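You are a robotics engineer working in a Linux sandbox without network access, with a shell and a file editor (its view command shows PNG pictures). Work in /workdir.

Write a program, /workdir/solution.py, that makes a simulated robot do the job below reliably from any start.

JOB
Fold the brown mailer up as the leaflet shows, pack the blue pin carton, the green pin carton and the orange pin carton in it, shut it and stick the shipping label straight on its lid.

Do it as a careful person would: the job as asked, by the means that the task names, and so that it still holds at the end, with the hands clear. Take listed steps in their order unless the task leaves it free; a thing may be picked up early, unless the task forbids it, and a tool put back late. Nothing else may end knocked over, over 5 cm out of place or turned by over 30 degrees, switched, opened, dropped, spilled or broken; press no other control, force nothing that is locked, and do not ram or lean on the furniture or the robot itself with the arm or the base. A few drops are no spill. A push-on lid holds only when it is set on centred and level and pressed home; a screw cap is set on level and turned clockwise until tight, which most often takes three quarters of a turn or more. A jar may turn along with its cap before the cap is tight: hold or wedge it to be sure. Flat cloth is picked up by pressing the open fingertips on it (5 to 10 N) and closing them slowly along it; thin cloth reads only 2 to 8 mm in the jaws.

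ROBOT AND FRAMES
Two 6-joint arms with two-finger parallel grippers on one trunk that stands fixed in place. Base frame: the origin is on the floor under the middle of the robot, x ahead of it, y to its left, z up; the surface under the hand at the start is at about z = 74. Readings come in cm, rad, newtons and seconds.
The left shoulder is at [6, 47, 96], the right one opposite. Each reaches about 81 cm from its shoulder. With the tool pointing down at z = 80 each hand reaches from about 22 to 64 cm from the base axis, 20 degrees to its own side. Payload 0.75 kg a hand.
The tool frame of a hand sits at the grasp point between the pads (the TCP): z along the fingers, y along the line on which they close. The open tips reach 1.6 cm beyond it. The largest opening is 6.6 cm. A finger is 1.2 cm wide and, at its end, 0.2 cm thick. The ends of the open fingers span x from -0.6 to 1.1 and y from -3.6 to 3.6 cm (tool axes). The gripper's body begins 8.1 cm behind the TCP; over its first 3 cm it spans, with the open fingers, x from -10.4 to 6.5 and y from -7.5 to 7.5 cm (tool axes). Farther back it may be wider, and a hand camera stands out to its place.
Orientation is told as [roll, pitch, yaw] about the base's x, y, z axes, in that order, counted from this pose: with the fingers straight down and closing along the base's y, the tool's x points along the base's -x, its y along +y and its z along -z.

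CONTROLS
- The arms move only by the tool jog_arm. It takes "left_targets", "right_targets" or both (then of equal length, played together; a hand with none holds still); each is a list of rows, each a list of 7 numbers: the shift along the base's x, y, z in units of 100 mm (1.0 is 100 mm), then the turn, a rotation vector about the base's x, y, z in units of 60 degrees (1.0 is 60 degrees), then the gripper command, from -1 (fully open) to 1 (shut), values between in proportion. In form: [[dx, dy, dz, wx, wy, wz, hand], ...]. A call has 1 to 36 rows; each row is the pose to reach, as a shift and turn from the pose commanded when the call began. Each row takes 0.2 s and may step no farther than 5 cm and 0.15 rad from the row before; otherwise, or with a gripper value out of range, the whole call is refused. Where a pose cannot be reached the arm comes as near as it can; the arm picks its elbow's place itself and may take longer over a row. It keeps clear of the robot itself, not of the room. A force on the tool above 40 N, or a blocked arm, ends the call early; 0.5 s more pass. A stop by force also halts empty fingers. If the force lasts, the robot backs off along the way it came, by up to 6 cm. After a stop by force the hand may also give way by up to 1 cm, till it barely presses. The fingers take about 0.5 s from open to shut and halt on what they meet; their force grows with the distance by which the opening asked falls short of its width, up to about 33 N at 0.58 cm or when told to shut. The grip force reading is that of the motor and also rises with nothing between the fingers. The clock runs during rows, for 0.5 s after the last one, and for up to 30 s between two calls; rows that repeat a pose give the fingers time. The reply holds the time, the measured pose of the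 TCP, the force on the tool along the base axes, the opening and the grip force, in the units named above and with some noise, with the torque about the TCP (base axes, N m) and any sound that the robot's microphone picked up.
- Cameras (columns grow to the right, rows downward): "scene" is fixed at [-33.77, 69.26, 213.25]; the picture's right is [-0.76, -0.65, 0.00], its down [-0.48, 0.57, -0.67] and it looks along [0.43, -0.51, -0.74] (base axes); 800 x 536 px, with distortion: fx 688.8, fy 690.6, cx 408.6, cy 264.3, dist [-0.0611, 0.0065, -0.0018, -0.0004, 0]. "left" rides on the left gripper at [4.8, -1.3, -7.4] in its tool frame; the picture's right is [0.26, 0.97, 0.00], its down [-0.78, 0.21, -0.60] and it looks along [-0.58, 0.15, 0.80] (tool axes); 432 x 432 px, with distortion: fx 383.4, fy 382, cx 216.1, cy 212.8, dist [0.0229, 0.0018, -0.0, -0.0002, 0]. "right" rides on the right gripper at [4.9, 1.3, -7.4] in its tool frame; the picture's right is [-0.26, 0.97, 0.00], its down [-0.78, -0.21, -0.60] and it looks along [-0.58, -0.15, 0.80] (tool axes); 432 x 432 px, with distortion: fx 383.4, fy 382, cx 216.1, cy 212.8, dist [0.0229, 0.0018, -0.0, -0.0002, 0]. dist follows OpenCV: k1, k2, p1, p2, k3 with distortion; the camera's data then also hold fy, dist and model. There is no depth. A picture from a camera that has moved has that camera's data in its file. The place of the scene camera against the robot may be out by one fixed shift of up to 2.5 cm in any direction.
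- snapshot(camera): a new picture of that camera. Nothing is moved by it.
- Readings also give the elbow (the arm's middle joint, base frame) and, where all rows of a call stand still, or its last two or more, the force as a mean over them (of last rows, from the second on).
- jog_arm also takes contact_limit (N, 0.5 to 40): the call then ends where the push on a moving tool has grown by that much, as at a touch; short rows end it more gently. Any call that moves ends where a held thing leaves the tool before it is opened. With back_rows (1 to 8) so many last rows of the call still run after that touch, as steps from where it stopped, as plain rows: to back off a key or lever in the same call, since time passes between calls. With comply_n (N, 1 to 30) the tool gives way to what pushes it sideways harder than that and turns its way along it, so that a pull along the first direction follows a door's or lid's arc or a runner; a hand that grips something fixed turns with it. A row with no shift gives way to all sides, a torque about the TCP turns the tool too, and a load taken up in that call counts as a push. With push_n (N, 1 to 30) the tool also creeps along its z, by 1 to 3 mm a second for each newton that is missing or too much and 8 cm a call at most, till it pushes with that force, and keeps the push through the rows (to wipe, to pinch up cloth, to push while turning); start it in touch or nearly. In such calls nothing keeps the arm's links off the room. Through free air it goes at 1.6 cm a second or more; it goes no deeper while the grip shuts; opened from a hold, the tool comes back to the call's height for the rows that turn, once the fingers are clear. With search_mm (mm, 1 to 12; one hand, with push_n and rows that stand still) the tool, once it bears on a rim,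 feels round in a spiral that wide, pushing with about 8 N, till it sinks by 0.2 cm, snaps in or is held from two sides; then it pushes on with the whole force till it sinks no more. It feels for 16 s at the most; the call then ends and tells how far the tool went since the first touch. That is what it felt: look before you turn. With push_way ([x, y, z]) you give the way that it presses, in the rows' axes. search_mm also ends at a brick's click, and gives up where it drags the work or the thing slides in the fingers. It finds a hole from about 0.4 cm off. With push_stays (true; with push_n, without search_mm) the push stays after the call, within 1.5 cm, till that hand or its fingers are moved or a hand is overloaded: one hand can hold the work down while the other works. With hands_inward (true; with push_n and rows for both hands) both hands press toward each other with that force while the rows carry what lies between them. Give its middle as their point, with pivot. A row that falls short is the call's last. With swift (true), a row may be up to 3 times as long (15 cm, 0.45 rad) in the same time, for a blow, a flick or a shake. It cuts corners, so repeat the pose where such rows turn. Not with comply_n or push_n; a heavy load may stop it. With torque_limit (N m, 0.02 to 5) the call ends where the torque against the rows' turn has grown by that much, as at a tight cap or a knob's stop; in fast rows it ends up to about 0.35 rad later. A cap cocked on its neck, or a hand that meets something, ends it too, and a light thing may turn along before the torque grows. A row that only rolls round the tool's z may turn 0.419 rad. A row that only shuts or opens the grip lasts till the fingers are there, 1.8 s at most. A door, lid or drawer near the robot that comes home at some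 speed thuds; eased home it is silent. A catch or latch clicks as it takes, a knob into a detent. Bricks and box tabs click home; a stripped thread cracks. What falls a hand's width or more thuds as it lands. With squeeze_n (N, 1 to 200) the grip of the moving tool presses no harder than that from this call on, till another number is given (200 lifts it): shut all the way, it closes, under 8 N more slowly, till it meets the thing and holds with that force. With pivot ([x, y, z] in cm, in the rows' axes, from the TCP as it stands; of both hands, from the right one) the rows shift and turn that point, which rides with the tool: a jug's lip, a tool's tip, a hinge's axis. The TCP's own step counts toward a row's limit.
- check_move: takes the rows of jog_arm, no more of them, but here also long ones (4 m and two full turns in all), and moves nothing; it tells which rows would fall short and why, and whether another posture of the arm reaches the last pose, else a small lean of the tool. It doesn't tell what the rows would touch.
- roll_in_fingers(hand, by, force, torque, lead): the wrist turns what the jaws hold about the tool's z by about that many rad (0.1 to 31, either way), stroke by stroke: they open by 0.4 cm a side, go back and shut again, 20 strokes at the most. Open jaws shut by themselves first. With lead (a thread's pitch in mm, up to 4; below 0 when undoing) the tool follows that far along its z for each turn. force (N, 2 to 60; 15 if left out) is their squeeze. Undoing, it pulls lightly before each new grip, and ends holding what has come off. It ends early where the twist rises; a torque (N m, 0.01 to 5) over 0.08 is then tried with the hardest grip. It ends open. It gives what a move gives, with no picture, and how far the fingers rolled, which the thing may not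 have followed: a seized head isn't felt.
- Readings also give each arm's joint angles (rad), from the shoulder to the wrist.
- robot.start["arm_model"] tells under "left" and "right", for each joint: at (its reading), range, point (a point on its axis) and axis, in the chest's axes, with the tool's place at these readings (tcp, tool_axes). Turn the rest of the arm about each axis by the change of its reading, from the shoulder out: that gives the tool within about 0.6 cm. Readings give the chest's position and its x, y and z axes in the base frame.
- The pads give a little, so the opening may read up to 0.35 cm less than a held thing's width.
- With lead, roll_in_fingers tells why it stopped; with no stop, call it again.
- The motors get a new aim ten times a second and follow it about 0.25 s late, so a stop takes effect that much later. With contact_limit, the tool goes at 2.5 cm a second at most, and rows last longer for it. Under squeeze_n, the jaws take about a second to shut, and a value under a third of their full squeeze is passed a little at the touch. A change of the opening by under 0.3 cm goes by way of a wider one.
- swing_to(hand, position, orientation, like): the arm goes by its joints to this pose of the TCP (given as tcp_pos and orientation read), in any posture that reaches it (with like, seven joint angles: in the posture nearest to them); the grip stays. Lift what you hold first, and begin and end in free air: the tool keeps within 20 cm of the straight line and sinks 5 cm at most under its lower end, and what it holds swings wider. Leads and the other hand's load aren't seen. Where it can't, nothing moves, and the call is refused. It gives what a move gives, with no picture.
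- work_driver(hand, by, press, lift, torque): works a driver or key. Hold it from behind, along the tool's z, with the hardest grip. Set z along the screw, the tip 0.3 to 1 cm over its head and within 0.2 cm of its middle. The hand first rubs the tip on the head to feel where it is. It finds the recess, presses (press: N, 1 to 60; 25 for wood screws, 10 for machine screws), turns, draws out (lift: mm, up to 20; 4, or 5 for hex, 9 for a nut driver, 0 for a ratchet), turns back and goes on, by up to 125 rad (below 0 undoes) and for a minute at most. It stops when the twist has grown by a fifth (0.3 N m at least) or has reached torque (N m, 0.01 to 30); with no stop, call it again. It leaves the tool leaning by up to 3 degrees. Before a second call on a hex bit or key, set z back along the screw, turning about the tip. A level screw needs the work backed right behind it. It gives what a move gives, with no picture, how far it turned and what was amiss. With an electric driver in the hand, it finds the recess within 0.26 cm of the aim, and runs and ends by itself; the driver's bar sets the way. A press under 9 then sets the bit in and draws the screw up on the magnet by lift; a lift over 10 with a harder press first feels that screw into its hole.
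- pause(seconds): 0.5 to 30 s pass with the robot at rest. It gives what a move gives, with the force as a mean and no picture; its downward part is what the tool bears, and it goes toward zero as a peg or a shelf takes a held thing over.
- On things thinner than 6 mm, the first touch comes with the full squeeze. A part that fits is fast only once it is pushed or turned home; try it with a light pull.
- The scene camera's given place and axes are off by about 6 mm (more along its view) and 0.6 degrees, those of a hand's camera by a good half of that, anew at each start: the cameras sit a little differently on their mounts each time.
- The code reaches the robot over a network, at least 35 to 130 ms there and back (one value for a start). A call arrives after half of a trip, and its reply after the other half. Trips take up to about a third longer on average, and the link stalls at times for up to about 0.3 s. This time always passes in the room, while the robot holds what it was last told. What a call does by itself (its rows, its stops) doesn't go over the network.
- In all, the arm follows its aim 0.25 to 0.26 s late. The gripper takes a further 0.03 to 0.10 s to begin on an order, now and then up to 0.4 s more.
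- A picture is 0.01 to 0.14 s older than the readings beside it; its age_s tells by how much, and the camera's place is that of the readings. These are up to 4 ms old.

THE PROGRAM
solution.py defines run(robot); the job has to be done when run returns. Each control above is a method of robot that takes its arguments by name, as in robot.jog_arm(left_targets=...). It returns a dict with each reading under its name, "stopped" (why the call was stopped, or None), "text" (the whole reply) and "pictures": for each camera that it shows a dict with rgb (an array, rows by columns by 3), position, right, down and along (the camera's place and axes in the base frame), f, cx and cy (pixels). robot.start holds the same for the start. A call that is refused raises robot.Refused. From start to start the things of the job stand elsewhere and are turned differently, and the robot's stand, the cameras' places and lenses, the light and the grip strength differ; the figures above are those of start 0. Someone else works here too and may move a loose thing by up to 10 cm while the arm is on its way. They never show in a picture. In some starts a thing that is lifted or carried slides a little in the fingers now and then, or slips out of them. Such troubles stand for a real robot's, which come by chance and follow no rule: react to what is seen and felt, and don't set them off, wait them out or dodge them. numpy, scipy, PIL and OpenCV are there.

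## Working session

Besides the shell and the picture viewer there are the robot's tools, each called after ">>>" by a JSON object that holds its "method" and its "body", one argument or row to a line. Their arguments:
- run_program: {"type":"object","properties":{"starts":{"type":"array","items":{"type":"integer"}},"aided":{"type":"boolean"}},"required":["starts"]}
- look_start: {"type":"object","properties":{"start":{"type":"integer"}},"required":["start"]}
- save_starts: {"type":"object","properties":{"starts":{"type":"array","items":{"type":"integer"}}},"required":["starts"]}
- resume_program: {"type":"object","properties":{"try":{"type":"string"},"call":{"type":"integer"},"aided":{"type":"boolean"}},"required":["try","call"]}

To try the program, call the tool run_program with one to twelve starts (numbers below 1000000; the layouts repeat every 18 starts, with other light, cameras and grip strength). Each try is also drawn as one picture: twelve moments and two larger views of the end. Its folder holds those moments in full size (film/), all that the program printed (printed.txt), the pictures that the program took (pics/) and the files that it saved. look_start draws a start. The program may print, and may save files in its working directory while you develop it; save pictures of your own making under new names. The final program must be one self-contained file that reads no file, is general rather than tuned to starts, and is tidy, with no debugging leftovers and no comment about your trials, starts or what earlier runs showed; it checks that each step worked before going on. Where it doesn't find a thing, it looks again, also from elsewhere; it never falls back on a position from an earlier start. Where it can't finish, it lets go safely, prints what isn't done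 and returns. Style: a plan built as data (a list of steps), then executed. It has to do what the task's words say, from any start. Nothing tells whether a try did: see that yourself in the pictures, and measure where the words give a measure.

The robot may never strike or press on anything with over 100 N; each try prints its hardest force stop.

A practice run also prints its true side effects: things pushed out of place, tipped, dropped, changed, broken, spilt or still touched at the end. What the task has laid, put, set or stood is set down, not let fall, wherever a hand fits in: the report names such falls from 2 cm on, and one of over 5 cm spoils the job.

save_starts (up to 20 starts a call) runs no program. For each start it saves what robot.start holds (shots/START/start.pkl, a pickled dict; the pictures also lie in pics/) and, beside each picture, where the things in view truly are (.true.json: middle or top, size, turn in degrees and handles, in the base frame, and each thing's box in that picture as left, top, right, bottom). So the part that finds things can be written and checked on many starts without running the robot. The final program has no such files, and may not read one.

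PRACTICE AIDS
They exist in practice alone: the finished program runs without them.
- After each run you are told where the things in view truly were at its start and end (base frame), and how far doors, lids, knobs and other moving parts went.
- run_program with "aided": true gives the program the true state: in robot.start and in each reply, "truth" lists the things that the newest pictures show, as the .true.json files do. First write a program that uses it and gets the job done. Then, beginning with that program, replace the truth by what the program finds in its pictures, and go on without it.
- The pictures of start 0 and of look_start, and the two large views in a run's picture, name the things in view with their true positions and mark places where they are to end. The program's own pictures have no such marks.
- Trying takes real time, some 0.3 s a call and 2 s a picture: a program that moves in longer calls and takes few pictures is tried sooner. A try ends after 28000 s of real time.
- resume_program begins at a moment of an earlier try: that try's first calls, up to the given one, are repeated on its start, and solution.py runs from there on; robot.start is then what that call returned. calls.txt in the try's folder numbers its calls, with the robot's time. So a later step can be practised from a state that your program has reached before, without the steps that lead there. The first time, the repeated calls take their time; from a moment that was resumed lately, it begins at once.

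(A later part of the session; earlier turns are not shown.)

```bash
cd /workdir/dev; cat arms.py; cat fold2.py
```

```text
UP, ZERO = np.array([0, 0, 1.0]), np.zeros(3)
STIFFNESS = np.array([75.0, 265, 227, 70, 108, 15])
PLAY = np.radians([0.3, 0.55, 0.4, 0.17, 0.1, 0.33])
TIP = np.array([0.5, 0, 1.6])


class Trouble(Exception):
    """A step cannot go on as planned."""


def jacobian(hand, q):
    T, J = forward(hand, q), np.zeros((6, 6))
    for j in range(6):
        U = forward(hand, q + 1e-5 * np.eye(6)[j])
        spin = U[:3, :3] @ T[:3, :3].T
        J[:, j] = np.r_[(U[:3, 3] - T[:3, 3]) / 100, spin[2, 1], spin[0, 2], spin[1, 0]] / 1e-5
    return J


def sag(hand, q, J):
    """How far each soft joint has to be aimed beyond q to bear the arm's own weight."""
    T, shoulder, elbow, wrist = forward(hand, q, True)
    centre = T[:3, 3] - T[:3, 2] * 10
    torque = np.array([np.cross(centre - o, 7 * UP) @ J[3:, j] for j, o in enumerate([shoulder, shoulder, elbow] + [wrist] * 3)])
    torque *= [1, 1, 1.4, 1.1, 0.75, 1]
    torque[1] += np.cross(elbow - shoulder, 5.5 * UP) @ J[3:, 1]
    return torque / 100 / [55, 265, 250, 65, 130, 15]


def reachable(hand, T):
    q = inverse(hand, T)
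    return q is not None and (q > Q_LOW).all() and (q < Q_HIGH).all()


def joints(hand, T):
    if not reachable(hand, T):
        raise Trouble(f'the {hand} hand cannot reach {T[:3, 3].round(1)}')
    return inverse(hand, T)


def between(A, B, t):
    return pose(A[:3, 3] + t * (B[:3, 3] - A[:3, 3]), turn(t * rotvec(B[:3, :3] @ A[:3, :3].T)) @ A[:3, :3])


def gap(A, B):
    return np.linalg.norm(A[:3, 3] - B[:3, 3]), np.linalg.norm(rotvec(B[:3, :3] @ A[:3, :3].T))


def tool(along, closing):
    z = unit(along)
    y = unit(np.asarray(closing, float) - z * np.dot(closing, z))
    return np.c_[np.cross(y, z), y, z]


def tip(point, R, spot=TIP):
    """The tool pose with orientation R that brings this spot of the fingers to the point."""
    return pose(np.asarray(point, float) - R @ spot, R)


def shifted(T, by):
    return pose(T[:3, 3] + by, T[:3, :3])


def way(pose=None, push=None, width=None):
    """A waypoint: tool pose, force to exert there and opening of the jaws; None keeps what was."""
    return pose, push, width


class Arms:
    """Drives both soft arms along waypoints, making up for sag, joint friction and the forces they are to exert."""

    def __init__(self, robot):
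        self.robot, self.carrying, self.options = robot, False, {}
        self.offset = {h: np.zeros(6) for h in HANDS}
        self.bias = {h: np.zeros(6) for h in HANDS}
        self.read(robot.start)
        self.aim = {h: self.at(h) for h in HANDS}
        self.push = {h: ZERO for h in HANDS}
        self.width = {h: min(self.opening(h), 6.6) for h in HANDS}
        self.command = {h: pose(forward(h, q + sag(h, q, jacobian(h, q)))[:3, 3], DOWN) for h, q in self.q.items()}

    def read(self, reply):
        self.reply = reply
        self.raw = {h: pose(reply[h + '_tcp_pos'], from_rpy(reply[h + '_orientation'])) for h in HANDS}
        self.q = {h: inverse(h, self.raw[h]) for h in HANDS}

    def at(self, hand):
        return forward(hand, self.q[hand] + self.offset[hand])

    def opening(self, hand):
        return self.reply[hand + '_grip_width']

    def force(self, hand):
        return np.array(self.reply[hand + '_ft_force'])

    def pause(self, seconds):
        self.read(self.robot.pause(seconds=seconds))

    def go(self, step=3.5, angle=0.12, hold=0, free=False, **paths):
        """Plays the hands' waypoints together, at most step cm and angle rad a row; free moves go swiftly by the joints."""
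        if free:
            step, angle = 6.0, 0.24
            self.bias.update({h: np.zeros(6) for h in paths})
        paths = {h: [way(w) if isinstance(w, np.ndarray) else w for w in (p if isinstance(p, list) else [p])] for h, p in paths.items()}
        now = {h: (self.aim[h], self.push[h], self.width[h]) for h in HANDS}
        rows = {h: [] for h in HANDS}
        for i in range(max(map(len, paths.values()))):
            goal = {h: tuple(a if b is None else np.asarray(b, float) for a, b in zip(now[h], (paths.get(h, [])[i:] or [way()])[0])) for h in HANDS}
            track = {h: self.track(h, now[h][0], goal[h][0], free) for h in HANDS}
            pace = [np.max([gap(track[h](t), track[h](t + 0.25)) for t in (0, 0.25, 0.5, 0.75)], 0) * 4 / [step, angle] for h in HANDS]
            count = int(max(np.max(pace), *(np.linalg.norm(goal[h][1] - now[h][1]) / 6 for h in HANDS)) - 1e-6) + 1
            for h in HANDS:
                (_, f0, w0), (_, f1, w1) = now[h], goal[h]
                rows[h] += [(track[h](t), f0 + t * (f1 - f0), w0 + t * (w1 - w0)) for t in np.arange(1, count + 1) / count]
            now = goal
        commands = {h: self.commands(h, rows[h] + rows[h][-1:] * hold, h in paths) for h in HANDS}
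        for h in HANDS:
            self.aim[h], self.push[h], self.width[h] = now[h]
        for first in range(0, len(commands['left']), 36):
            self.send({h: commands[h][first:first + 36] for h in HANDS}, free)

    @staticmethod
    def track(hand, A, B, by_joints):
        if not by_joints:
            return lambda t: between(A, B, t)
        qa, qb = joints(hand, A), joints(hand, B)

        def at(t):
            return pose(A[:3, 3] + t * (B[:3, 3] - A[:3, 3]), forward(hand, qa + t * (qb - qa))[:3, :3])
        return at

    def commands(self, hand, rows, moving):
        last_q, last_push, play, out = self.q[hand] + self.offset[hand], self.push[hand], np.zeros(6), []
        for T, push, width in rows:
            q = joints(hand, T)
            J = jacobian(hand, q)
            if moving:
                play = np.clip(play + 3 * (q - last_q) + J[:3].T @ (push - last_push) / STIFFNESS, -PLAY, PLAY)
            last_q, last_push = q, push
            lead = play + sag(hand, q, J) + self.bias[hand] + J[:3].T @ push / STIFFNESS
            out.append((forward(hand, q - self.offset[hand] + lead), float(np.clip(1 - width / 3.3, -1, 1))))
        return out

    def send(self, commands, swift, tries=3):
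        targets = {}
        for h, rows in commands.items():
            start = self.command[h]
            targets[h + '_targets'] = [[*map(float, (T[:3, 3] - start[:3, 3]) / 10), *map(float, rotvec(T[:3, :3] @ start[:3, :3].T) / np.radians(60)), grip]
                                       for T, grip in rows]
        self.read(self.robot.jog_arm(**targets, swift=swift, **self.options))
        self.options = {}
        self.command = {h: rows[-1][0] for h, rows in commands.items()}
        stop = self.reply['stopped']
        if stop:
            self.command = {h: self.holding(h) for h in HANDS}
            if 'left the tool' in stop and not self.carrying and tries:
                row = int(re.search(r'row (\d+)', stop + ' row 1').group(1))
                return self.send({h: rows[min(row, len(rows)) - 1:] for h, rows in commands.items()}, True, tries - 1)
            for h in HANDS:
                self.aim[h], self.push[h] = self.at(h), ZERO
            raise Trouble(f'the arms were stopped: {stop}')

    def holding(self, hand):
        """The command under which the arm stays where it is read, with the force that is read."""
        q = self.q[hand]
        J = jacobian(hand, q)
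        return forward(hand, q + sag(hand, q, J) - J.T @ np.r_[self.force(hand), self.reply[hand + '_ft_torque']] / STIFFNESS)

    def settle(self, *hands, within=0.25):
        """Corrects what is left between aim and reading while the hands hang free."""
        off = [h for h in hands if gap(self.at(h), self.aim[h])[0] > within]
        for h in off:
            self.bias[h] = self.bias[h] + 0.75 * (inverse(h, self.aim[h]) - self.offset[h] - self.q[h])
        if off:
            self.go(**{h: self.aim[h] for h in off})


TABLE = 74.0
U, V = np.array([1.0, 0, 0]), np.array([0, 1.0, 0])
OTHER = {'left': 'right', 'right': 'left'}
USE_OFF = True
FLAP = 64
NOSAVE = ('arms',)


def cos(a):
    return np.cos(np.radians(a))


def sin(a):
    return np.sin(np.radians(a))


def leaning(azimuth, lean):
    """The pointing direction of a tool whose wrist leans by so many degrees toward this azimuth."""
    return -np.array([cos(azimuth) * sin(lean), sin(azimuth) * sin(lean), cos(lean)])


class Job:
    def __init__(self, robot):
        self.arms = Arms(robot)
        self.tray, self.folds, self.lane = None, {}, 3.0

    def look(self):
        if not DRY:
            self.arms.robot.snapshot(camera='scene')
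            self.tray, self.folds = true_pose(self), true_folds(self)
            S(self, 'look')

    def aimed(self, point, along, closing, spot=TIP):
        return self.tray @ tip(point, tool(along, closing), spot)

    def toward(self, vector):
        return self.tray[:3, :3] @ vector


def stand_by(job, hand):
    s = SIDE[hand]
    return job.aimed([-5, s * 24, 14], leaning(s * 100, 15), V)


def press(job, force, width=0.0, rise=6.0, **poses):
    arms = job.arms
    arms.go(free=True, **{h: way(shifted(T, rise * UP), ZERO, width) for h, T in poses.items()})
    arms.go(step=2, **{h: shifted(T, 0.6 * UP) for h, T in poses.items()})
    arms.settle(*poses)
    arms.go(step=0.4, **{h: way(T, -6 * UP) for h, T in poses.items()})
    arms.go(**{h: way(arms.at(h), -force * UP) for h in poses})
    S(job, 'press', *poses)


def let_go(job, *hands, rise=11.0):
    arms = job.arms
    if hands:
        arms.go(**{h: [way(None, ZERO), shifted(arms.aim[h], rise * UP)] for h in hands})


def wall_hold(job, hand):
    s = SIDE[hand]
    return job.aimed([0.5, s * 17.3, CARD], leaning(s * 90, 45), s * U, np.array([1.0, 0, 1.6]))


def base_hold(job, hand):
    s = SIDE[hand]
    return job.aimed([-1.0, s * 6.0, CARD], leaning(s * 115, 5), -V)


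def slide(job, goal, hands, carried=()):
    arms, start = job.arms, job.tray
    paths = {}
    for h in hands + carried:
        grip = inv(start) @ arms.aim[h]
        poses = [between(start, goal, t) @ grip for t in np.linspace(0, 1, 5)]
        down = arms.push[h] * UP
        paths[h] = [way(B, down + 0.4 * abs(down[2]) * unit(B[:3, 3] - A[:3, 3])) for A, B in zip(poses, poses[1:])] + [way(None, down)]
    arms.go(step=1.5, angle=0.06, **paths)
    job.tray = goal
    S(job, 'slid', *hands)


def place_blank(job):
    job.look()
    press(job, 10, 4.0, **{h: job.aimed([0, s * 13.5, CARD], leaning(s * 90, 20), s * U, np.array([1.0, 0, 1.6])) for h, s in SIDE.items()})
    slide(job, pose([32, job.lane, TABLE]), HANDS)
    let_go(job, *HANDS)
    job.look()


def squeeze_flaps(job, angle=75, load=10.0):
    """Presses on the edges of both side flaps at once, so that they buckle up at their inner creases."""
    arms = job.arms
    slip = {h: np.zeros(3) for h in HANDS}

    def finger(hand, a, back=0.0, up=0.0):
        s = SIDE[hand]
        point = [0.5, s * (18.7 + (7.27 + back) * cos(a)), (7.27 + back) * sin(a) + up] + slip[hand]
        return job.aimed(point, leaning(s * 90, 10 + 0.2 * a), V, TIP + [0, s * 3.3, 0])

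    def astray(hand):
        return job.tray[:3, :3].T @ (arms.at(hand)[:3, 3] - finger(hand, 0)[:3, 3])

    def thrust(hand, a, force):
        return job.toward([0, -SIDE[hand] * force * cos(a), -force * sin(a)])
    arms.go(free=True, **{h: way(finger(h, 0, 1.0, 6), ZERO, 6.6) for h in HANDS})
    arms.go(step=2, **{h: finger(h, 0, 1.0, 0.6) for h in HANDS})
    arms.settle(*HANDS, within=0.2)
    arms.go(step=0.4, **{h: way(finger(h, 0, 1.0), -7 * UP) for h in HANDS})
    for h in HANDS:
        slip[h] += astray(h) * UP
    S(job, f'land', *HANDS)
    arms.go(step=0.3, **{h: [way(finger(h, 0), thrust(h, 0, load) - 5 * UP), way(None, thrust(h, 0, load) - 2 * UP)] for h in HANDS})
    for h in HANDS:
        slip[h] += astray(h) * V
    S(job, f'load {slip}', *HANDS)
    job.moving = [h + ' inner' for h in HANDS]
    arms.go(step=1, **{h: [way(finger(h, a), thrust(h, a, load - a / 20) + UP * cos(a)) for a in np.linspace(0, angle, 9)[1:]] for h in HANDS})
    job.folds.update({h + ' inner': angle for h in HANDS})
    S(job, 'up', *HANDS)
    arms.go(step=1.5, **{h: way(finger(h, angle, 1.5), ZERO) for h in HANDS})
    job.folds.update({h + ' inner': 32 for h in HANDS})
    S(job, 'off', *HANDS)


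def flap_grip(job, hand, u, lean, angle=FLAP, r=4.8, out=0.0):
    s = SIDE[hand]
    along = -np.array([0, s * cos(angle), sin(angle)])
    normal = np.array([0, sin(angle), -s * cos(angle)])
    R = turn(normal * np.radians(lean)) @ tool(along, normal)
    return job.tray @ pose([u, s * 18.7, 0.15] - r * along + s * out * normal, R)


def take_flap_paths(job, hand, u, lean):
    s = SIDE[hand]
    grip = flap_grip(job, hand, u, lean)
    spot = TIP + [0, s * 3.3, 0]
    outside = [tip(apply(job.tray, [u, s * v, h]), grip[:3, :3], spot) for v, h in ((27.2, 6), (27.0, 1.2))]
    return [way(outside[0], ZERO, 6.6), outside[1], flap_grip(job, hand, u, lean, r=5.1, out=1.0), way(grip, None, 2.0), way(None, None, 0.0)]


def rock(job, u, angle):
    """Rocks the blank that both hands hold over the crease at u, so that the table bends the wall beyond it."""
    arms = job.arms
    grips = {h: inv(job.tray) @ arms.aim[h] for h in HANDS}
    job.moving = list(PANELS)

    def at(hand, a):
        R = ry(np.radians(a) * np.sign(u))
        return way(job.tray @ pose(np.array([u, 0, 0]) - R @ [u, 0, 0], R) @ grips[hand], job.toward([np.sign(u) * 2.0 * (a > 0), 0, -7 if a > 0 else -2]))
    arms.go(step=2, angle=0.1, hold=6, **{h: [at(h, a) for a in np.linspace(0, angle, 6)] for h in HANDS})
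    S(job, 'rocked', *HANDS)
    arms.go(step=2, angle=0.13, **{h: [at(h, a) for a in np.linspace(angle, 0, 5)[1:]] for h in HANDS})
    job.folds['back' if u > 0 else 'front'] = 0.5 * (angle - 7)
    job.moving = []
    S(job, 'flat', *HANDS)


def drop_flaps(job, *hands):
    arms = job.arms
    job.moving = [h + ' inner' for h in HANDS]
    arms.go(**{h: [way(None, ZERO, 3.0), way(None, None, 6.0), arms.aim[h] @ pose([0, 0, -7])] for h in hands})
    job.folds.update({h + ' inner': 32 for h in hands})
    job.moving = []


def bear_down(job, hand, force):
    arms = job.arms
    arms.go(step=0.4, **{hand: way(shifted(arms.aim[hand], -0.7 * UP), -6 * UP)})
    arms.go(**{hand: way(arms.at(hand), -force * UP)})
    S(job, 'bears', hand)


def start_back(job):
    arms = job.arms
    job.moving = [h + ' inner' for h in HANDS]
    arms.go(step=2, angle=0.14, hold=2, **{h: take_flap_paths(job, h, 3.7, -3) for h in HANDS})
    job.folds.update({h + ' inner': FLAP for h in HANDS})
    S(job, 'pinched', *HANDS)
    rock(job, 5.65, 55)
    drop_flaps(job, 'left')
    job.moving = [h + ' inner' for h in HANDS]
    bear_down(job, 'right', 12)
    job.look()


def raise_back(job):
    arms = job.arms

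    def finger(a, off=0.8, v=7.3):
        along = leaning(np.interp(a, (30, 70, 110, 150), (95, 90, 75, 62)), np.interp(a, (25, 55, 150), (63, 75, 68)))
        return job.aimed([5.65 + 22.6 * cos(a) + off * sin(a), v, 0.15 + 22.6 * sin(a) - off * cos(a)], along, U)
    arms.go(free=True, left=way(shifted(finger(22, 5.5, 15.5), 6 * UP), ZERO, 0.0))
    arms.go(left=[finger(22, 5.5, 12), finger(22, 5.5)])
    S(job, 'under', 'left')
    job.moving = list(PANELS)
    for stage in (np.linspace(22, 90, 7), np.linspace(100, 146, 5)):
        arms.go(step=3, left=[finger(a) for a in stage])
        job.folds['back'] = min(stage[-1], 137)
        S(job, 'raising', 'left', 'right')
    arms.pause(9)
    S(job, 'held', 'left')
    arms.go(left=[finger(a) for a in range(135, 64, -10)] + [finger(65, v=21)])
    job.folds['back'] = 79
    job.moving = []
    job.look()


def carry(job):
    arms = job.arms
    goal = pose([44, job.lane, TABLE])
    grip = inv(job.tray) @ arms.aim['right']
    arms.go(free=True, left=stand_by(job, 'left'), right=way(None, ZERO))
    job.moving = list(PANELS)
    arms.go(step=2, right=shifted(goal @ grip, 0.3 * UP))
    job.tray = goal
    drop_flaps(job, 'right')
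    job.look()


def lift_front(job, angle=70, load=12.0):
    arms = job.arms
    slip = np.zeros(3)

    def finger(a, back=0.0, up=0.0):
        point = [-5.65 - (7.3 + back) * cos(a), -8.3, (7.3 + back) * sin(a) + up] + slip
        return job.tray @ tip(point, ry(-np.radians(9 + 0.15 * a)) @ tool(leaning(90, 18), U), np.array([1.0, -1.5, 1.6]))

    def astray():
        return job.tray[:3, :3].T @ (arms.at('left')[:3, 3] - finger(0)[:3, 3])

    def thrust(a):
        return job.toward([load * cos(a), 0, -load * sin(a)])
    hold = job.aimed([2.7, -10.7, CARD], leaning(-94, 50), -U, np.array([1.0, 0, 1.6]))
    arms.go(free=True, left=[job.aimed([-12, 20, 12], leaning(100, 15), V), way(finger(0, 1.0, 6), ZERO, 3.0)], right=[stand_by(job, 'right'), shifted(hold, job.toward([-2, -4, 8]))])
    press(job, 22, rise=4, right=hold)
    arms.go(step=2, left=finger(0, 1.0, 0.6))
    arms.settle('left', within=0.2)
    arms.go(step=0.4, left=way(finger(0, 1.0), -7 * UP))
    slip += astray() * UP
    S(job, 'land', 'left')
    down = arms.push['right']
    arms.go(step=0.3, left=[way(finger(0), thrust(0) - 5 * UP), way(None, thrust(0) - 2 * UP)], right=way(None, down - 0.6 * thrust(0)))
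    slip += astray() * U
    S(job, f'load {slip}', 'left', 'right')
    job.moving = ['front']
    angles = np.linspace(0, angle, 9)[1:]
    arms.go(step=1, left=[way(finger(a), thrust(a) + 2.5 * UP * cos(a)) for a in angles], right=[way(None, down - 0.6 * thrust(0) * cos(a)) for a in angles])
    job.folds['front'] = angle
    S(job, 'up', 'left', 'right')
    arms.go(step=1.5, left=way(finger(angle, 1.5), ZERO), right=way(None, down))
    job.folds['front'] = 33
    job.moving = []
    S(job, 'off', 'left')


def bend_front(job):
    arms = job.arms

    def finger(a, r=5.5, off=0.4):
        R = ry(-np.radians(np.interp(a, (25, 70, 140), (14, 24, 15)))) @ tool(leaning(90, 18), U)
        return job.tray @ tip([-5.65 - r * cos(a) - off * sin(a), -7.5, 0.15 + r * sin(a) - off * cos(a)], R)
    arms.go(step=2.5, left=[way(finger(42, 10.5), None, 0.0), finger(15, 8.8)])
    job.moving = ['front']
    for stage, end in (([finger(22, 7.2), finger(35, 6.0)] + [finger(a) for a in np.linspace(50, 90, 4)], 90), ([finger(a) for a in np.linspace(105, 142, 4)], 137)):
        arms.go(step=1.2, left=stage)
        job.folds['front'] = end
        S(job, 'front', 'left', 'right')
    arms.pause(9)
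    S(job, 'held', 'left')
    arms.go(step=1.5, left=[finger(a) for a in (120, 100, 80)] + [finger(70, 5.5, 1.5), shifted(finger(70, 5.5, 1.5), 6 * UP)])
    job.folds['front'] = 80
    job.moving = []
    job.look()


def ear_finger(job, hand, wall, a, up=0.0):
    s, w = SIDE[hand], 1 if wall == 'back' else -1
    frame = panel_frames(job.folds)[wall]
    point = apply(frame, [w * (5.65 + 4.6), s * (10.49 + 4.0 * cos(a) + 0.6 * sin(a)), 0.15 + 4.0 * sin(a) - 0.6 * cos(a)]) + up * UP
    if wall == 'front':
        return job.aimed(point, leaning(s * 90, 20), s * U)
    azimuth, lean, roll = (np.interp(a, (10, 50, 95, 150), k) for k in ((95, 105, 150, 182), (48, 36, 24, 31), (-15, -30, -45, -40)))
    along = leaning(s * azimuth, lean)
    return job.aimed(point, along, turn(along * np.radians(s * roll)) @ np.cross(UP, along))


def fold_ears(job, hand):
    arms, s = job.arms, SIDE[hand]
    for wall in ('back', 'front'):
        name = f'{hand} {wall} ear'
        start = ear_finger(job, hand, wall, -15)
        outside = shifted(start, job.toward([0, s * 4, 2.5]))
        arms.go(free=True, **{hand: [way(shifted(outside, job.toward([-3, s * 3, 4])), ZERO, 0.0), outside]})
        arms.go(step=2, **{hand: start})
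        job.moving = [name]
        arms.go(step=1.3, **{hand: [ear_finger(job, hand, wall, a) for a in np.linspace(5, 165, 9)]})
        job.folds[name] = 160
        S(job, name, hand)
        arms.pause(2)
        arms.go(step=1.5, **{hand: [ear_finger(job, hand, wall, 130), ear_finger(job, hand, wall, 100, 1)]})
        job.folds[name] = 88
        job.moving = []
        arms.go(**{hand: shifted(arms.aim[hand], job.toward([0, s * 6, 5]))})
        S(job, 'off', hand)
    job.look()


def hold_base(job, hand):
    arms = job.arms
    let_go(job, *[h for h in HANDS if arms.push[h].any()])
    arms.go(free=True, **{h: stand_by(job, h) for h in HANDS})
    arms.go(free=True, **{hand: way(shifted(base_hold(job, hand), job.toward([-5, SIDE[hand] * 14, 13])), ZERO, 0.0)})
    press(job, 18, rise=11, **{hand: base_hold(job, hand)})


def roll_side(job, hand):
    arms, s, holder = job.arms, SIDE[hand], OTHER[hand]

    arms.go(free=True, **{hand: stand_by(job, hand)})

    def finger(outer, inner, r, tilt, width=0.0, off=0.4):
        flap = outer + inner
        point = [-1.5, s * (10.82 + 7.75 * cos(outer) + r * cos(flap) + off * sin(flap)), 0.15 + 7.75 * sin(outer) + r * sin(flap) - off * cos(flap)]
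        R = rx(-s * np.radians(tilt)) @ tool(leaning(180, min(4 + 0.5 * outer, 22)), V)
        return way(job.tray @ tip(point, R, TIP - [0, s * width / 2, 0]), None, width)
    start = job.folds[hand + ' inner'] + job.folds.get(hand + ' top', 0)
    job.moving = [hand + ' inner', hand + ' outer', hand + ' top']
    arms.go(step=2.5, **{hand: [finger(0, start, 11, 22, off=2), finger(0, start, 7.5, 22, off=2), finger(0, start, 4.5, 22, off=1.5)]})
    for stage in ([finger(0, 80, 4.5, 20), finger(15, 85, 4.6, 16), finger(30, 85, 4.6, 12)], [finger(a, 85, 4.8, 8) for a in (45, 60, 75, 90)]):
        arms.go(step=1.2, **{hand: stage})
        S(job, 'outer', hand)
    job.folds.update({hand + ' outer': 90, hand + ' inner': 85})
    arms.go(step=1.2, **{hand: [finger(90, 85, 5, 0, 0.0), finger(90, 85, 5.2, 0, 3.3), finger(90, 85, 5.2, 0, 6.6)]})
    S(job, 'opened', hand)

    def jaws(z, width, v):
        return way(job.aimed([-1.5, s * v, z], leaning(180, 22), V), None, width)
    arms.go(**{holder: [way(None, ZERO), shifted(arms.aim[holder], 4 * UP), shifted(arms.aim[holder], job.toward([0, -s * 2, 9]))]})
    arms.go(free=True, **{holder: shifted(arms.aim[holder], job.toward([-4, -s * 10, 2]))})
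    arms.go(step=1.2, **{hand: jaws(3.5, 6.6, 8.7)})
    job.folds[hand + ' inner'] = 135
    S(job, 'down', hand)
    arms.go(step=0.4, hold=3, **{hand: jaws(3.0, 0.0, 10.47)})
    job.folds.update({hand + ' top': 90, hand + ' inner': 90})
    S(job, 'squeezed', hand)
    arms.go(hold=1, **{hand: jaws(3.0, 3.0, 10.47)})
    arms.go(**{hand: jaws(11, 3.0, 10.47)})
    job.moving = []
    job.look()


def carton_grip(centre, yaw, hand='left'):
    for lean in range(0, 41, 5):
        best = []
        for flip in (0, 180):
            long = np.array([cos(yaw + flip), sin(yaw + flip), 0])
            home = np.sign(long @ (np.array([6, 47, 0]) - centre))
            T = tip([centre[0], centre[1], TABLE + 0.45], tool(-UP - np.tan(np.radians(lean)) * home * long, np.cross(UP, long)))
            if reachable(hand, T) and reachable(hand, shifted(T, 8 * UP + 1.5 * unit(T[:3, 3] - [6, 47, 96]))):
                best.append((abs(inverse(hand, T)[5]), flip, T))
        if best:
            return min(best)[2]


def park(job):
    arms = job.arms
    job.look()
    if DRY:
        return
    for x in (42, 34, 26):
        for attempt in range(3):
            job.look()
            things = sorted((t for n, t in arms.robot.truth.items() if n.endswith('carton') and t['centre'][1] < 42), key=lambda t: -t['centre'][1])
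            if not things:
                return
            t = things[0]
            c = np.array(t['centre'])
            grip = carton_grip(c, t['yaw'])
            arms.go(free=True, left=way(shifted(grip, 5 * UP), ZERO, 5.5))
            arms.go(step=2, left=[grip, way(None, None, 0.0)], hold=3)
            S(job, t['name'], 'left')
            held = inv(pose(c, rz(np.radians(t['yaw'])))) @ grip
            spots = [pose([x, 48, c[2] + 0.15], rz(np.radians(a))) @ held for a in (90, -90)]
            spot = min((T for T in spots if reachable('left', T)), key=lambda T: abs(inverse('left', T)[5] - inverse('left', grip)[5]))
            try:
                arms.go(left=[shifted(grip, 2.8 * UP), shifted(spot, 2.8 * UP), shifted(spot, UP), spot], hold=1)
            except Trouble:
                arms.go(left=way(shifted(arms.aim['left'], 6 * UP), None, 5.5))
                arms.go(free=True, left=pose([35, 45, 90], DOWN))
                continue
            arms.go(left=[way(None, None, 5.0), way(), shifted(spot, 6 * UP)])
            break


PLAN = [(park,), (place_blank,), (squeeze_flaps,), (start_back,), (raise_back,), (carry,), (lift_front,), (bend_front,), (fold_ears, 'left'), (hold_base, 'left'), (fold_ears, 'right'), (roll_side, 'right'), (hold_base, 'right'), (roll_side, 'left')]
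```

```bash
cd /workdir/dev; cat devrun.py dry.py dz.py srch.py o5.py model.py kin.py mk.py; cat s2.out; python3 mk.py fold2.py x1.py x4.py % fold_tuck_left @ 062 ear_left_back
```

```text
import pickle, builtins, copy
np.set_printoptions(precision=2,suppress=True,linewidth=200)
if not DRY:
    _out=open('out.txt','w')
    def print(*a,**k): builtins.print(*a,file=_out,flush=True,**k)
OFF={'right':np.radians([-1.2,0.5,-1.0,3.2,-0.7,1.2]),'left':np.radians([0,-0.6,1.2,0,-1.0,-1.0])}
SHORT={'front wall':'front','back wall':'back','lid':'lid','tuck flap':'tuck'}
for _s in HANDS:
    for _n,_k in(('outer wall','outer'),('wall top','top'),('inner wall','inner'),('front ear','front ear'),('back ear','back ear'),('lid wing','wing')): SHORT[_s+' '+_n]=_s+' '+_k
class Tap:
    def __init__(s,robot): s.r=robot; s.start=robot.start; s.Refused=robot.Refused; s.log=[('start',None,robot.start)]; s.truth={t['name']:t for t in robot.start.get('truth',[])}; s.base=0; s.fresh=set()
    def __getattr__(s,n):
        def f(**k):
            r=getattr(s.r,n)(**k); s.log.append((n,k,r)); s.truth.update({t['name']:t for t in r.get('truth',[])}); s.fresh={t['name'] for t in r.get('truth',[])}
            extra=[l for l in r['text'].split('\n') if l.strip() and not l.startswith(('left_','right_','chest','clock','left joints','right joints','stops so'))]
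            if extra and n!='snapshot': print('   !',s.base+len(s.log)-1,extra)
            return r
        return f
def true_folds(job):
    R=job.arms.robot; t=R.truth; f={k:t['brown mailer '+n]['now'] for n,k in SHORT.items() if 'brown mailer '+n in t}
    for w,sg,kids in(('back',1,('left back ear','right back ear','lid')),('front',-1,('left front ear','right front ear'))):
        if 'brown mailer '+w+' wall' not in R.fresh and 'brown mailer' in R.fresh:
            for k in kids:
                if 'brown mailer '+k in R.fresh and abs(f[k])<8:
                    p=apply(inv(true_pose(job)),t['brown mailer '+k]['centre']); f[w]=np.degrees(np.arctan2(p[2]-0.15,sg*p[0]-5.65)); break
    return f
def true_pose(job): m=job.arms.robot.truth['brown mailer']; return pose([m['centre'][0],m['centre'][1],74.0],rz(np.radians(m['yaw']+90)))
def S(job,tag='',*hands):
    if DRY: return
    a=job.arms; R=a.robot; m=R.truth.get('brown mailer'); ab=lambda k:k if ' ' not in k else k[0].upper()+''.join(w[0] for w in k.split()[1:])
    o=f'[{R.base+len(R.log)-1}] {tag}'
    for h in hands: o+=f' {h[0]}: e{a.at(h)[:3,3]-a.aim[h][:3,3]} F{a.force(h).round(0)} w{a.opening(h)}'
    if m: o+=f" | {m['centre']} y{m['yaw']+90:.0f} t{m['tilt']:.0f} "+' '.join(f"{ab(k)}{'=' if any(SHORT.get(n[13:])==k for n in R.fresh) else '~'}{v:.0f}" for k,v in true_folds(job).items() if abs(v)>1.5)
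    print(o)
def run(robot):
    tap=Tap(robot); job=Job(tap); a=job.arms; marks={}
    if USE_OFF: a.offset=dict(OFF); a.aim={h:a.at(h) for h in HANDS}
    if RESUME:
        tap.base,da,dj,tr=pickle.loads(RESUME[1]); a.__dict__.update(da); job.__dict__.update(dj); tap.truth={**tr,**tap.truth}
    def mark(n):
        marks[n]=pickle.dumps((tap.base+len(tap.log)-1,{k:v for k,v in a.__dict__.items() if k not in('robot','reply','raw','q')},{k:v for k,v in job.__dict__.items() if k not in NOSAVE},tap.truth))
        pickle.dump(marks,open('marks.pkl','wb')); print('==',n,'call',tap.base+len(tap.log)-1,'t',a.reply['clock'])
    try:
        names=['_'.join([p[0].__name__]+[str(x).replace(' ','') for x in p[1:]]) for p in PLAN]
        names=[n+('' if n not in names[:i] else str(names[:i].count(n)+1)) for i,n in enumerate(names)]
        for n,p in list(zip(names,PLAN))[names.index(RESUME[2]) if RESUME else 0:]:
            mark(n)
            if n==STOP: break
            p[0](job,*p[1:])
        else: mark('end')
    except Exception:
        import traceback; print(traceback.format_exc()[-500:]); mark('fail')
    finally: pickle.dump(tap.log,open('log.pkl','wb'))
import sys
from scipy.spatial import cKDTree
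from PIL import Image
DRY=True; RESUME=None; STOP=None
src=open('/workdir/dev/dz.py').read()
exec(''.join(open('/workdir/dev/'+f).read() for f in ['kin.py','arms.py','model.py']+sys.argv[1].split(',')+['devrun.py']))
exec(src[src.index('def loft'):].replace('def hand(','def handpts(').replace('=hand(T,w)','=handpts(T,w)').replace('pr(hand(T,w))','pr(handpts(T,w))'))
class Fake:
    Refused=ValueError; truth={}
    start={'left_tcp_pos':[34.3,8.5,101],'right_tcp_pos':[33,-25,107],'left_orientation':[0,0,0],'right_orientation':[0,0,0],'left_grip_width':6.6,'right_grip_width':6.6,'clock':0}
clock=[0]; ROWS={}; ims=[]; DRAW=[int(x) for x in sys.argv[3].split(',')] if len(sys.argv)>3 else []; count=[0]
_commands=Arms.commands
def commands(s,h,rows,moving): ROWS[h]=(rows,moving); return _commands(s,h,rows,moving)
Arms.commands=commands
_go=Arms.go
def go(s,**k):
    before=dict(job.folds); _go(s,**k); count[0]+=1
    mv=set(getattr(job,'moving',[]))
    for n,(p,*_) in PANELS.items():
        if p in mv and not p in('front','back') or (p in mv and p=='back' and 'lid' in mv) or (p in mv and p=='front' and len(mv)==1): mv.add(n)
    F=panel_frames(job.folds); worst={}; m=PART!='tip'
    def rep(k,D,i): 
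        j=np.argmin(np.where(m,D,99))
        if D[j]<worst.get(k,(0.7,))[0]: worst[k]=(D[j],PART[j],i)
    n=len(ROWS['left'][0])
    for i in range(n):
        PP={}
        for h in HANDS:
            T,f,w=ROWS[h][0][i]; P=PP[h]=handpts(T,w)
            if not ROWS[h][1] or all(np.allclose(r[0],T) for r in ROWS[h][0]) and n>1: continue
            q=inverse(h,T); d=np.linalg.norm(T[:3,3]-T[:3,2]*WRIST-[6,47*SIDE[h],96])
            if d>58.5: worst[h[0]+' far']=min(worst.get(h[0]+' far',(0,)),(-d,'',i))
            if q[4]<0.3: worst[h[0]+' sing']=min(worst.get(h[0]+' sing',(9,)),(q[4],'',i))
            if abs(q[5])>2.9 or q[4]>2.1 or abs(q[3])>2.8: worst[h[0]+' lim']=(0,str(q),i)
            rep(h[0]+' table',P[:,2]-74,i); rep(h[0]+' plate',np.hypot(np.maximum(P[:,0]-19,0),np.maximum(P[:,2]-83,0))-0.5,i)
            rep(h[0]+' feeder',np.hypot(np.maximum(P[:,1]-(job.lane-35),0),np.maximum(P[:,2]-81.6,0)),i) if getattr(job,'feeder_check',True) else 0
            for nm,M in F.items():
                if nm not in mv: rep(h[0]+' '+nm,pdist(apply(inv(job.tray@M),P),PANELS[nm][3]),i)
        gg,ii=cKDTree(PP['left']).query(PP['right'],distance_upper_bound=3); g=gg.min()
        if g<worst.get('hands',(2.2,))[0]: worst['hands']=(g,PART[ii[gg.argmin()]]+'-'+PART[gg.argmin()],i)
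    if worst: print(f'  #{count[0]} line {sys._getframe(1).f_lineno-LINE0} {sys._getframe(1).f_code.co_name} n={n}:',' '.join(f'[{k} {v[0]:.1f} {v[1]}@{v[2]}]' for k,v in worst.items()))
    if count[0] in DRAW: PEND.append(1)
PEND=[]
def flush():
    if PEND: PEND.clear(); ims.append(draw(job.tray,job.folds,**{h:(job.arms.aim[h],job.arms.width[h]) for h in HANDS}))
def S(job,tag='',*hands):
    flush()
    if getattr(job,'moving',[]):
        import io,contextlib; b=io.StringIO()
        with contextlib.redirect_stdout(b): check('',job.tray,job.folds,**{h:(job.arms.aim[h],job.arms.width[h]) for h in HANDS})
        if '[' in b.getvalue() and len(sys.argv)>3: print(f'    at #{count[0]}',tag,b.getvalue().strip())
LINE0=''.join(open('/workdir/dev/'+f).read() for f in ['kin.py','arms.py','model.py']).count('\n')
Arms.go=go
def joints(h,T):
    q=inverse(h,T)
    if q is None: raise Trouble(f'{h} {T[:3,3]} unreachable')
    return q
def send(s,c,swift,tries=0):
    for h in HANDS:
        prev=s.command[h]
        for T,_ in c[h]:
            d,a=gap(prev,T); prev=T
            if d>(15 if swift else 5) or a>(0.45 if swift else 0.15): print('  ROW TOO LONG',count[0]+1,h,round(d,1),round(a,2))
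        s.command[h]=prev; s.q[h]=inverse(h,s.aim[h])
    clock[0]+=0.2*len(c['left'])+0.65
Arms.send=send
Arms.pause=lambda s,seconds: clock.__setitem__(0,clock[0]+seconds)
job=Job(Fake()); job.lane=float(sys.argv[2]); job.tray=pose([33,job.lane,74])
for p in PLAN:
    print('==',p[0].__name__,p[1:],round(clock[0]),'#',count[0]); p[0](job,*p[1:])
print('end',clock[0])
if ims: save(ims)
import sys; RESUME=None
exec(open('/workdir/dev/kin.py').read()+open('/workdir/dev/model.py').read()+open('/workdir/dev/core2.py').read().replace("open('out.txt','w')","sys.stdout"))
from PIL import Image
def loft(secs,n=7):
    P=[]
    for (z0,*a),(z1,*b) in zip(secs,secs[1:]):
        for t in np.linspace(0,1,int(abs(z1-z0)/0.5)+2):
            x0,x1,y0,y1=np.array(a)+t*(np.array(b)-a); z=z0+t*(z1-z0)
            xs=np.linspace(x0,x1,int((x1-x0)/0.6)+2); ys=np.linspace(y0,y1,int((y1-y0)/0.6)+2)
            P+=[(x,y,z) for x in xs for y in ys if t in(0,1) or x in(x0,x1) or y in(y0,y1)]
    return np.array(P)
FING=loft([(1.6,0,1.05,0,0.2),(-0.5,-0.9,1.4,0.1,1.1),(-3.8,-2.4,2.0,0.35,2.5),(-5.3,-2.9,2.9,0.45,2.6),(-7,-2,2,0.6,2.6)])
BODY=np.r_[loft([(-7,-2,2,-7.5,7.5),(-10.5,-2.8,2.8,-7.5,7.5)]),loft([(-7.2,2.8,6.6,-2.5,2.5),(-9.7,2.8,6.6,-2.5,2.5)]),loft([(-10.5,-3.8,2.8,-1.8,1.8),(-13.6,-3.8,2.5,-1.8,1.8),(-14,-3.6,3.6,-3.7,3.7),(-23,-3.6,3.6,-3.7,3.7)]),loft([(-9.6,-10.4,-3.8,-2.2,2.2),(-14.3,-10.4,-3.8,-2.2,2.2)])]
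def hand(T,w): return apply(T,np.r_[FING+[0,w/2,0],FING*[1,-1,1]-[0,w/2,0],BODY])
PART=np.array(['tip' if z>-0.6 else 'finger' for z in FING[:,2]]*2+['cam' if x>2.81 and z>-10 else 'stub' if x<-3.81 else 'rail' if z>-10.6 else 'wrist' for x,y,z in BODY])
def pdist(Q,poly):
    poly=np.array(poly); d=np.roll(poly,-1,0)-poly; n=np.c_[-d[:,1],d[:,0]]/np.linalg.norm(d,axis=1)[:,None]
    if (n*(poly.mean(0)-poly)).sum()>0: n=-n
    e=np.maximum((Q[:,:2]@n.T-(n*poly).sum(1)).max(1),0)
    return np.hypot(e,np.maximum(np.abs(Q[:,2]-0.15)-0.15,0))
def check(tag,B,folds,lim=0.7,**hands):
    from scipy.spatial import cKDTree
    F=panel_frames(folds); out=[]; PP=[]
    for h,T in hands.items():
        T,w=T if isinstance(T,tuple) else (T,0)
        q=inverse(h,T); d=np.linalg.norm(T[:3,3]-T[:3,2]*WRIST-[6,47*SIDE[h],96])
        o=f'{h[0]} d={d:.0f}'
        if q is None: o+=' UNREACH'
        else:
            o+=f' q3={np.degrees(q[3]):.0f} q4={np.degrees(q[4]):.0f} q5={np.degrees(q[5]):.0f}'
            if (q<Q_LOW+0.05).any() or (q>Q_HIGH-0.05).any(): o+=' LIMIT'
        P=hand(T,w); PP.append(P); m=PART!='tip'
        def rep(n,D):
            i=np.argmin(np.where(m,D,99)); return f' [{n}:{PART[i]} {D[i]:.1f}]' if D[i]<lim else ''
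        o+=rep('table',P[:,2]-74)+rep('plate',np.hypot(np.maximum(P[:,0]-19,0),np.maximum(P[:,2]-83,0))-0.5)
        for n,M in F.items(): o+=rep(n,pdist(apply(inv(B@M),P),PANELS[n][3]))
        out.append(o)
    if len(PP)==2: out.append(f'gap {cKDTree(PP[0]).query(PP[1])[0].min():.1f}')
    print(tag,' | '.join(out))
def draw(B,folds,**hands):
    F=panel_frames(folds); ims=[]
    for az,el in ((180,89),(180,0),(-90,0),(215,30)):
        R=(rz(np.radians(az))@ry(-np.radians(el))); V=np.array([R[:,1],-R[:,2],R[:,0]]); im=np.full((400,450,3),255,np.uint8)
        pr=lambda P:((P-B[:3,3]-[0,0,7])@V.T*[8,8,1]+[225,220,0])
        for h,T in hands.items():
            T,w=T if isinstance(T,tuple) else (T,0)
            for x,y,z in pr(hand(T,w)): cv2.circle(im,(int(x),int(y)),1,(90,90,255) if h=='left' else (60,160,60),-1)
        for n,M in F.items(): cv2.polylines(im,[pr(apply(B@M,np.c_[PANELS[n][3],[0.15]*len(PANELS[n][3])]))[:,:2].astype(np.int32)],True,(170,80,0),1,cv2.LINE_AA)
        ims.append(im)
    return np.hstack(ims)
def save(ims): Image.fromarray(np.vstack(ims)).save('/workdir/pics/a.png')
import sys, itertools
from scipy.spatial import cKDTree
from PIL import Image
DRY=True; RESUME=None; STOP=None
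src=open('/workdir/dev/dz.py').read()
exec(''.join(open('/workdir/dev/'+f).read() for f in ['kin.py','arms.py','model.py','fold2.py','x4.py']))
exec(src[src.index('def loft'):].replace('def hand(','def handpts(').replace('=hand(T,w)','=handpts(T,w)').replace('pr(hand(T,w))','pr(handpts(T,w))'))
SHUT={'front':86,'back':88,**{h+k:v for h in HANDS for k,v in((' outer',90),(' top',80),(' inner',100),(' front ear',90),(' back ear',90))}}
def margins(hand,states,skip=(),geo=True):
    """states: (tray,folds,T,w); margins scaled so that 1 is comfortable"""
    M={}; last=None
    def put(k,v): M[k]=min(M.get(k,9),v)
    for B,f,T,w in states:
        q=inverse(hand,T)
        if q is None: return {'reach':-9}
        put('far',(59.5-np.linalg.norm(T[:3,3]-T[:3,2]*WRIST-[6,47*SIDE[hand],96]))/3)
        put('sing',(q[4]-0.2)/0.35); put('lim',min((q-Q_LOW).min() if False else 9,(Q_HIGH-q).min(),(q-Q_LOW)[[1,2,3,5]].min())/0.35)
        if last is not None and abs(q-last).max()>1.5: put('jump',-1)
        last=q
    if min(M.values())<0.2 or not geo: return M
    for B,f,T,w in states:
        P=handpts(T,w); m=PART!='tip'; P=P[m]
        put('table',(P[:,2].min()-74)/1.5); put('plate',(np.hypot(np.maximum(P[:,0]-19,0),np.maximum(P[:,2]-83,0)).min())/2)
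        for n,F in panel_frames(f).items():
            if n not in skip: put(n,pdist(apply(inv(B@F),P),PANELS[n][3]).min()/1.2)
    return M
def best(gen,n=6):
    R=[]
    for key,M in gen: R.append((min(M.values()),key,{k:round(v,2) for k,v in M.items() if v<1.0}))
    R.sort(key=lambda r:-r[0])
    for r in R[:n]: print(round(r[0],2),r[1],r[2],flush=True)
import sys
exec(open('/workdir/dev/srch.py').read())
rng=np.random.default_rng(0)
K=[-30,10,35,55,75,95,115,135,155]
X=np.array([[*blend(a,EAR_SLANTS['back']),np.interp(a,(45,120),(2.0,2.2)),np.interp(a,(40,65,110,150),(4.4,3.6,3.4,3.9))] for a in K])
P0=handpts(np.eye(4),0)[PART!='tip'][::2]; PT=PART[PART!='tip'][::2]
NEED={'left inner':1.9,'left wing':0.8,'lid':1.0,'back':0.5,'left back ear':0.45,'left outer':1.0,'left top':1.0,'front':1.2,'left front ear':1.0}
def knot(a,x,show=False):
    az,l,ro,h,r=x; f={'front':87,'back':88,'left inner':33,'left back ear':max(a-3,-17)}; F=panel_frames(f)
    T=tip(apply(panel_frames({'back':87})['back'],[5.65+h,10.49+r*cos(a)+0.6*sin(a),0.15+r*sin(a)-0.6*cos(a)]),slant(1,az,l,ro)); P=apply(T,P0); c=0; o={}
    for n,need in NEED.items():
        d=pdist(apply(inv(F[n]),P),PANELS[n][3]); c+=np.sum(np.sort(np.maximum(1-d/need,0))[-6:]**2)/6*(2 if n=='left inner' else 1); o[n]=round(d.min(),1)
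    c+=max(1-P[:,2].min()/1.4,0)**2*2; q4=9
    for y in(-3,3,-10):
        q=inverse('left',shifted(T,[42,y,74]))
        if q is None: return 99
        c+=max(0.36-q[4],0)**2*30+max(abs(q[5])-2.7,0)**2*10; q4=min(q4,q[4])
    c+=max(r-4.4,0)**2*5+max(3.3-r,0)**2*5+max(1.8-h,0)**2*5+max(h-4.5,0)**2
    if show: print(a,x.round(1),{k:v for k,v in o.items() if v<NEED[k]+0.2},'tab',P[:,2].min().round(1),'q4',round(q4,2))
    return c
def local(X,i):
    c=knot(K[i],X[i])
    for j in(i-1,i+1):
        if 0<=j<len(K): c+=0.6*knot((K[i]+K[j])/2,(X[i]+X[j])/2)+0.03*np.sum(((X[i]-X[j])/[15,10,25,1,1])**2)
    return c
import time; t=time.time()
while time.time()-t<75:
    for i in range(len(K)):
        c=local(X,i)
        for k in range(6):
            Y=X.copy(); Y[i]+=rng.normal(size=5)*[5,3,8,0.3,0.2]*rng.choice([0.4,1]); d=local(Y,i)
            if d<c: X,c=Y,d
for a,x in zip(K,X): knot(a,x,True)
print({a:(*map(int,x[:3].round()),*map(float,x[3:].round(1))) for a,x in zip(K,X)})


def mirrored(half):
    return half + [(u, -v) for u, v in half[::-1]]


def mailer_panels():
    """Name -> (parent, point on the crease, crease axis, outline) in the flat blank: u toward the lid, v to the left."""
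    panels = {
        'base': (None, (0, 0), (0, 1), mirrored([(-5.65, 10.82), (5.65, 10.82)])),
        'front': ('base', (-5.65, 0), (0, 1), mirrored([(-12.95, 10.52), (-5.65, 10.52)])),
        'back': ('base', (5.65, 0), (0, -1), mirrored([(5.65, 10.52), (12.96, 10.52)])),
        'lid': ('back', (12.96, 0), (0, -1), mirrored([(12.96, 9.65), (23.88, 9.65)])),
        'tuck': ('lid', (23.88, 0), (0, -1), mirrored([(23.88, 9.17), (28.2, 9.17), (29.3, 8.88), (30.1, 8.07), (30.4, 6.97)]))}
    ear = [(5.98, 10.49), (5.98, 15.35), (6.35, 15.73), (11.15, 15.73), (12.55, 13.4), (12.75, 10.49)]
    wing = [(13.25, 9.7), (13.5, 11.2), (14.1, 12.6), (15.0, 13.85), (16.3, 15.0), (17.8, 16.05), (20.95, 16.05), (23.1, 9.7)]
    for hand, s in SIDE.items():
        for name, parent, v0, outline in (
                ('front ear', 'front', 10.49, [(-u, v) for u, v in ear[::-1]]), ('back ear', 'back', 10.49, ear), ('wing', 'lid', 9.7, wing),
                ('outer', 'base', 10.82, [(-5.82, 10.82), (-5.82, 18.13), (5.82, 18.13), (5.82, 10.82)]),
                ('top', hand + ' outer', 18.13, [(-5.4, 18.13), (-5.4, 18.82), (5.4, 18.82), (5.4, 18.13)]),
                ('inner', hand + ' top', 18.82, [(-5.37, 18.82), (-5.12, 25.97), (5.12, 25.97), (5.37, 18.82)])):
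            panels[hand + ' ' + name] = (parent, (0, s * v0), (s, 0), [(u, s * v) for u, v in outline][::int(s)])
    return panels


PANELS = mailer_panels()
CARD = 0.3


def panel_frames(folds):
    """For each panel, the motion from the flat blank to its place when the creases stand at these angles (degrees)."""
    frames = {}
    for name, (parent, point, axis, _) in PANELS.items():
        R, p = turn(np.radians(folds.get(name, 0.0)) * np.r_[axis, 0.0]), np.r_[point, CARD / 2]
        frames[name] = frames.get(parent, np.eye(4)) @ pose(p - R @ p, R)
    return frames
import re

import numpy as np
import cv2
from scipy.spatial.transform import Rotation as Rot

HANDS = ('left', 'right')
SIDE = {'left': 1.0, 'right': -1.0}
DOWN = np.diag([-1.0, 1.0, -1.0])
LINK_TO_TOOL = np.array([[0.0, 0, 1], [0, 1, 0], [-1, 0, 0]])
Q_LOW = np.array([-3.054, -1.815, 0.035, -3.054, -1.832, -3.054])
Q_HIGH = np.array([3.054, 1.221, 3.106, 3.054, 2.199, 3.054])
UPPER, BEND, FORE, WRIST = np.hypot(6, 30), np.arctan2(6, 30), 30.0, 19.97


def rx(a):
    c, s = np.cos(a), np.sin(a)
    return np.array([[1, 0, 0], [0, c, -s], [0, s, c]])


def ry(a):
    c, s = np.cos(a), np.sin(a)
    return np.array([[c, 0, s], [0, 1, 0], [-s, 0, c]])


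def rz(a):
    c, s = np.cos(a), np.sin(a)
    return np.array([[c, -s, 0], [s, c, 0], [0, 0, 1]])


def turn(w):
    return cv2.Rodrigues(np.asarray(w, float))[0]


def rotvec(R):
    return Rot.from_matrix(R).as_rotvec()


def unit(v):
    v = np.asarray(v, float)
    return v / np.linalg.norm(v)


def pose(p, R=np.eye(3)):
    T = np.eye(4)
    T[:3, :3], T[:3, 3] = R, p
    return T


def inv(T):
    return pose(-T[:3, :3].T @ T[:3, 3], T[:3, :3].T)


def apply(T, pts):
    return np.asarray(pts, float) @ T[:3, :3].T + T[:3, 3]


def from_rpy(o):
    return rz(o[2]) @ ry(o[1]) @ rx(o[0]) @ DOWN


def forward(hand, q, links=False):
    s = -SIDE[hand]
    shoulder = np.array([6.0, -47.0 * s, 96.0])
    A = rz(s * q[0])
    elbow = shoulder + A @ ry(q[1] + BEND) @ [0, 0, UPPER]
    B = A @ ry(q[1] + q[2] - np.pi / 2)
    wrist = elbow + B[:, 0] * FORE
    R = B @ rx(s * q[3]) @ ry(q[4]) @ rx(s * q[5]) @ LINK_TO_TOOL
    T = pose(wrist + R[:, 2] * WRIST, R)
    return (T, shoulder, elbow, wrist) if links else T


def inverse(hand, T):
    s = -SIDE[hand]
    d = T[:3, 3] - T[:3, 2] * WRIST - [6.0, -47.0 * s, 96.0]
    az, r, n = np.arctan2(d[1], d[0]), np.hypot(d[0], d[1]), np.linalg.norm(d)
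    c = (UPPER ** 2 + n * n - FORE ** 2) / (2 * UPPER * n)
    if abs(c) > 1:
        return None
    up = np.arctan2(r, d[2]) - np.arccos(c)
    fore = np.arctan2(UPPER * np.cos(up) - d[2], r - UPPER * np.sin(up))
    W = (rz(az) @ ry(fore)).T @ T[:3, :3] @ LINK_TO_TOOL.T
    return np.array([s * az, up - BEND, fore + np.pi / 2 - up + BEND,
                     s * np.arctan2(W[1, 0], -W[2, 0]), np.arccos(np.clip(W[0, 0], -1, 1)),
                     s * np.arctan2(W[0, 1], W[0, 2])])
import sys,pickle,glob
a=sys.argv[1:]; res=None; stop=None
if '%' in a: i=a.index('%'); stop=a[i+1]; a=a[:i]+a[i+2:]
if '@' in a:
    i=a.index('@'); t,m=a[i+1],a[i+2]; first=a[i+3] if len(a)>i+3 else m; a=a[:i]
    d=glob.glob(f'/workdir/runs/{t}*')[0]; M=pickle.load(open(d+'/marks.pkl','rb')); res=(m,M[m],first)
    print('try',d.split('/')[-1],'call',pickle.loads(M[m])[0])
open('/workdir/solution.py','w').write(f'RESUME={res!r}\nDRY=False\nSTOP={stop!r}\n'+''.join(open(f).read() for f in ['kin.py','arms.py','model.py']+a+['devrun.py']))
tuck
1.47 (40, 8, 60, 1) {}
1.23 (36, 8, 60, 1) {}
1.03 (40, 2, 60, 1) {}
0.93 (32, 8, 60, 1) {'lim': np.float64(0.93)}
0.81 (40, 8, 0, -1) {'far': np.float64(0.98), 'plate': np.float64(0.83), 'front': np.float64(0.81), 'left inner': np.float64(0.99)}
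0.74 (36, 2, 60, 1) {'lim': np.float64(0.74)}
wing
0.85 (39, 60, -1) {'sing': np.float64(0.85), 'tuck': np.float64(0.99)}
0.73 (36, 60, -1) {'sing': np.float64(0.73), 'tuck': np.float64(0.99)}
0.62 (33, 60, -1) {'sing': np.float64(0.62), 'tuck': np.float64(0.99)}
0.54 (30, 60, -1) {'sing': np.float64(0.54), 'tuck': np.float64(0.99)}
0.11 (30, 75, -1) {'tuck': np.float64(0.11)}
0.11 (33, 75, -1) {'tuck': np.float64(0.11)}
vee
1.8 (30, 15, 15, 1) {}
1.67 (33, 15, 15, 1) {}
1.61 (30, 15, 25, 1) {}
1.48 (36, 15, 15, 1) {}
1.42 (33, 15, 25, 1) {}
1.32 (30, 30, 15, 1) {}
1.32 (30, 0, 15, 1) {}
1.3 (30, 15, 37, 1) {}
1.3 (33, 30, 15, 1) {}
1.29 (36, 30, 15, 1) {}
try 062_start7 call 136
```

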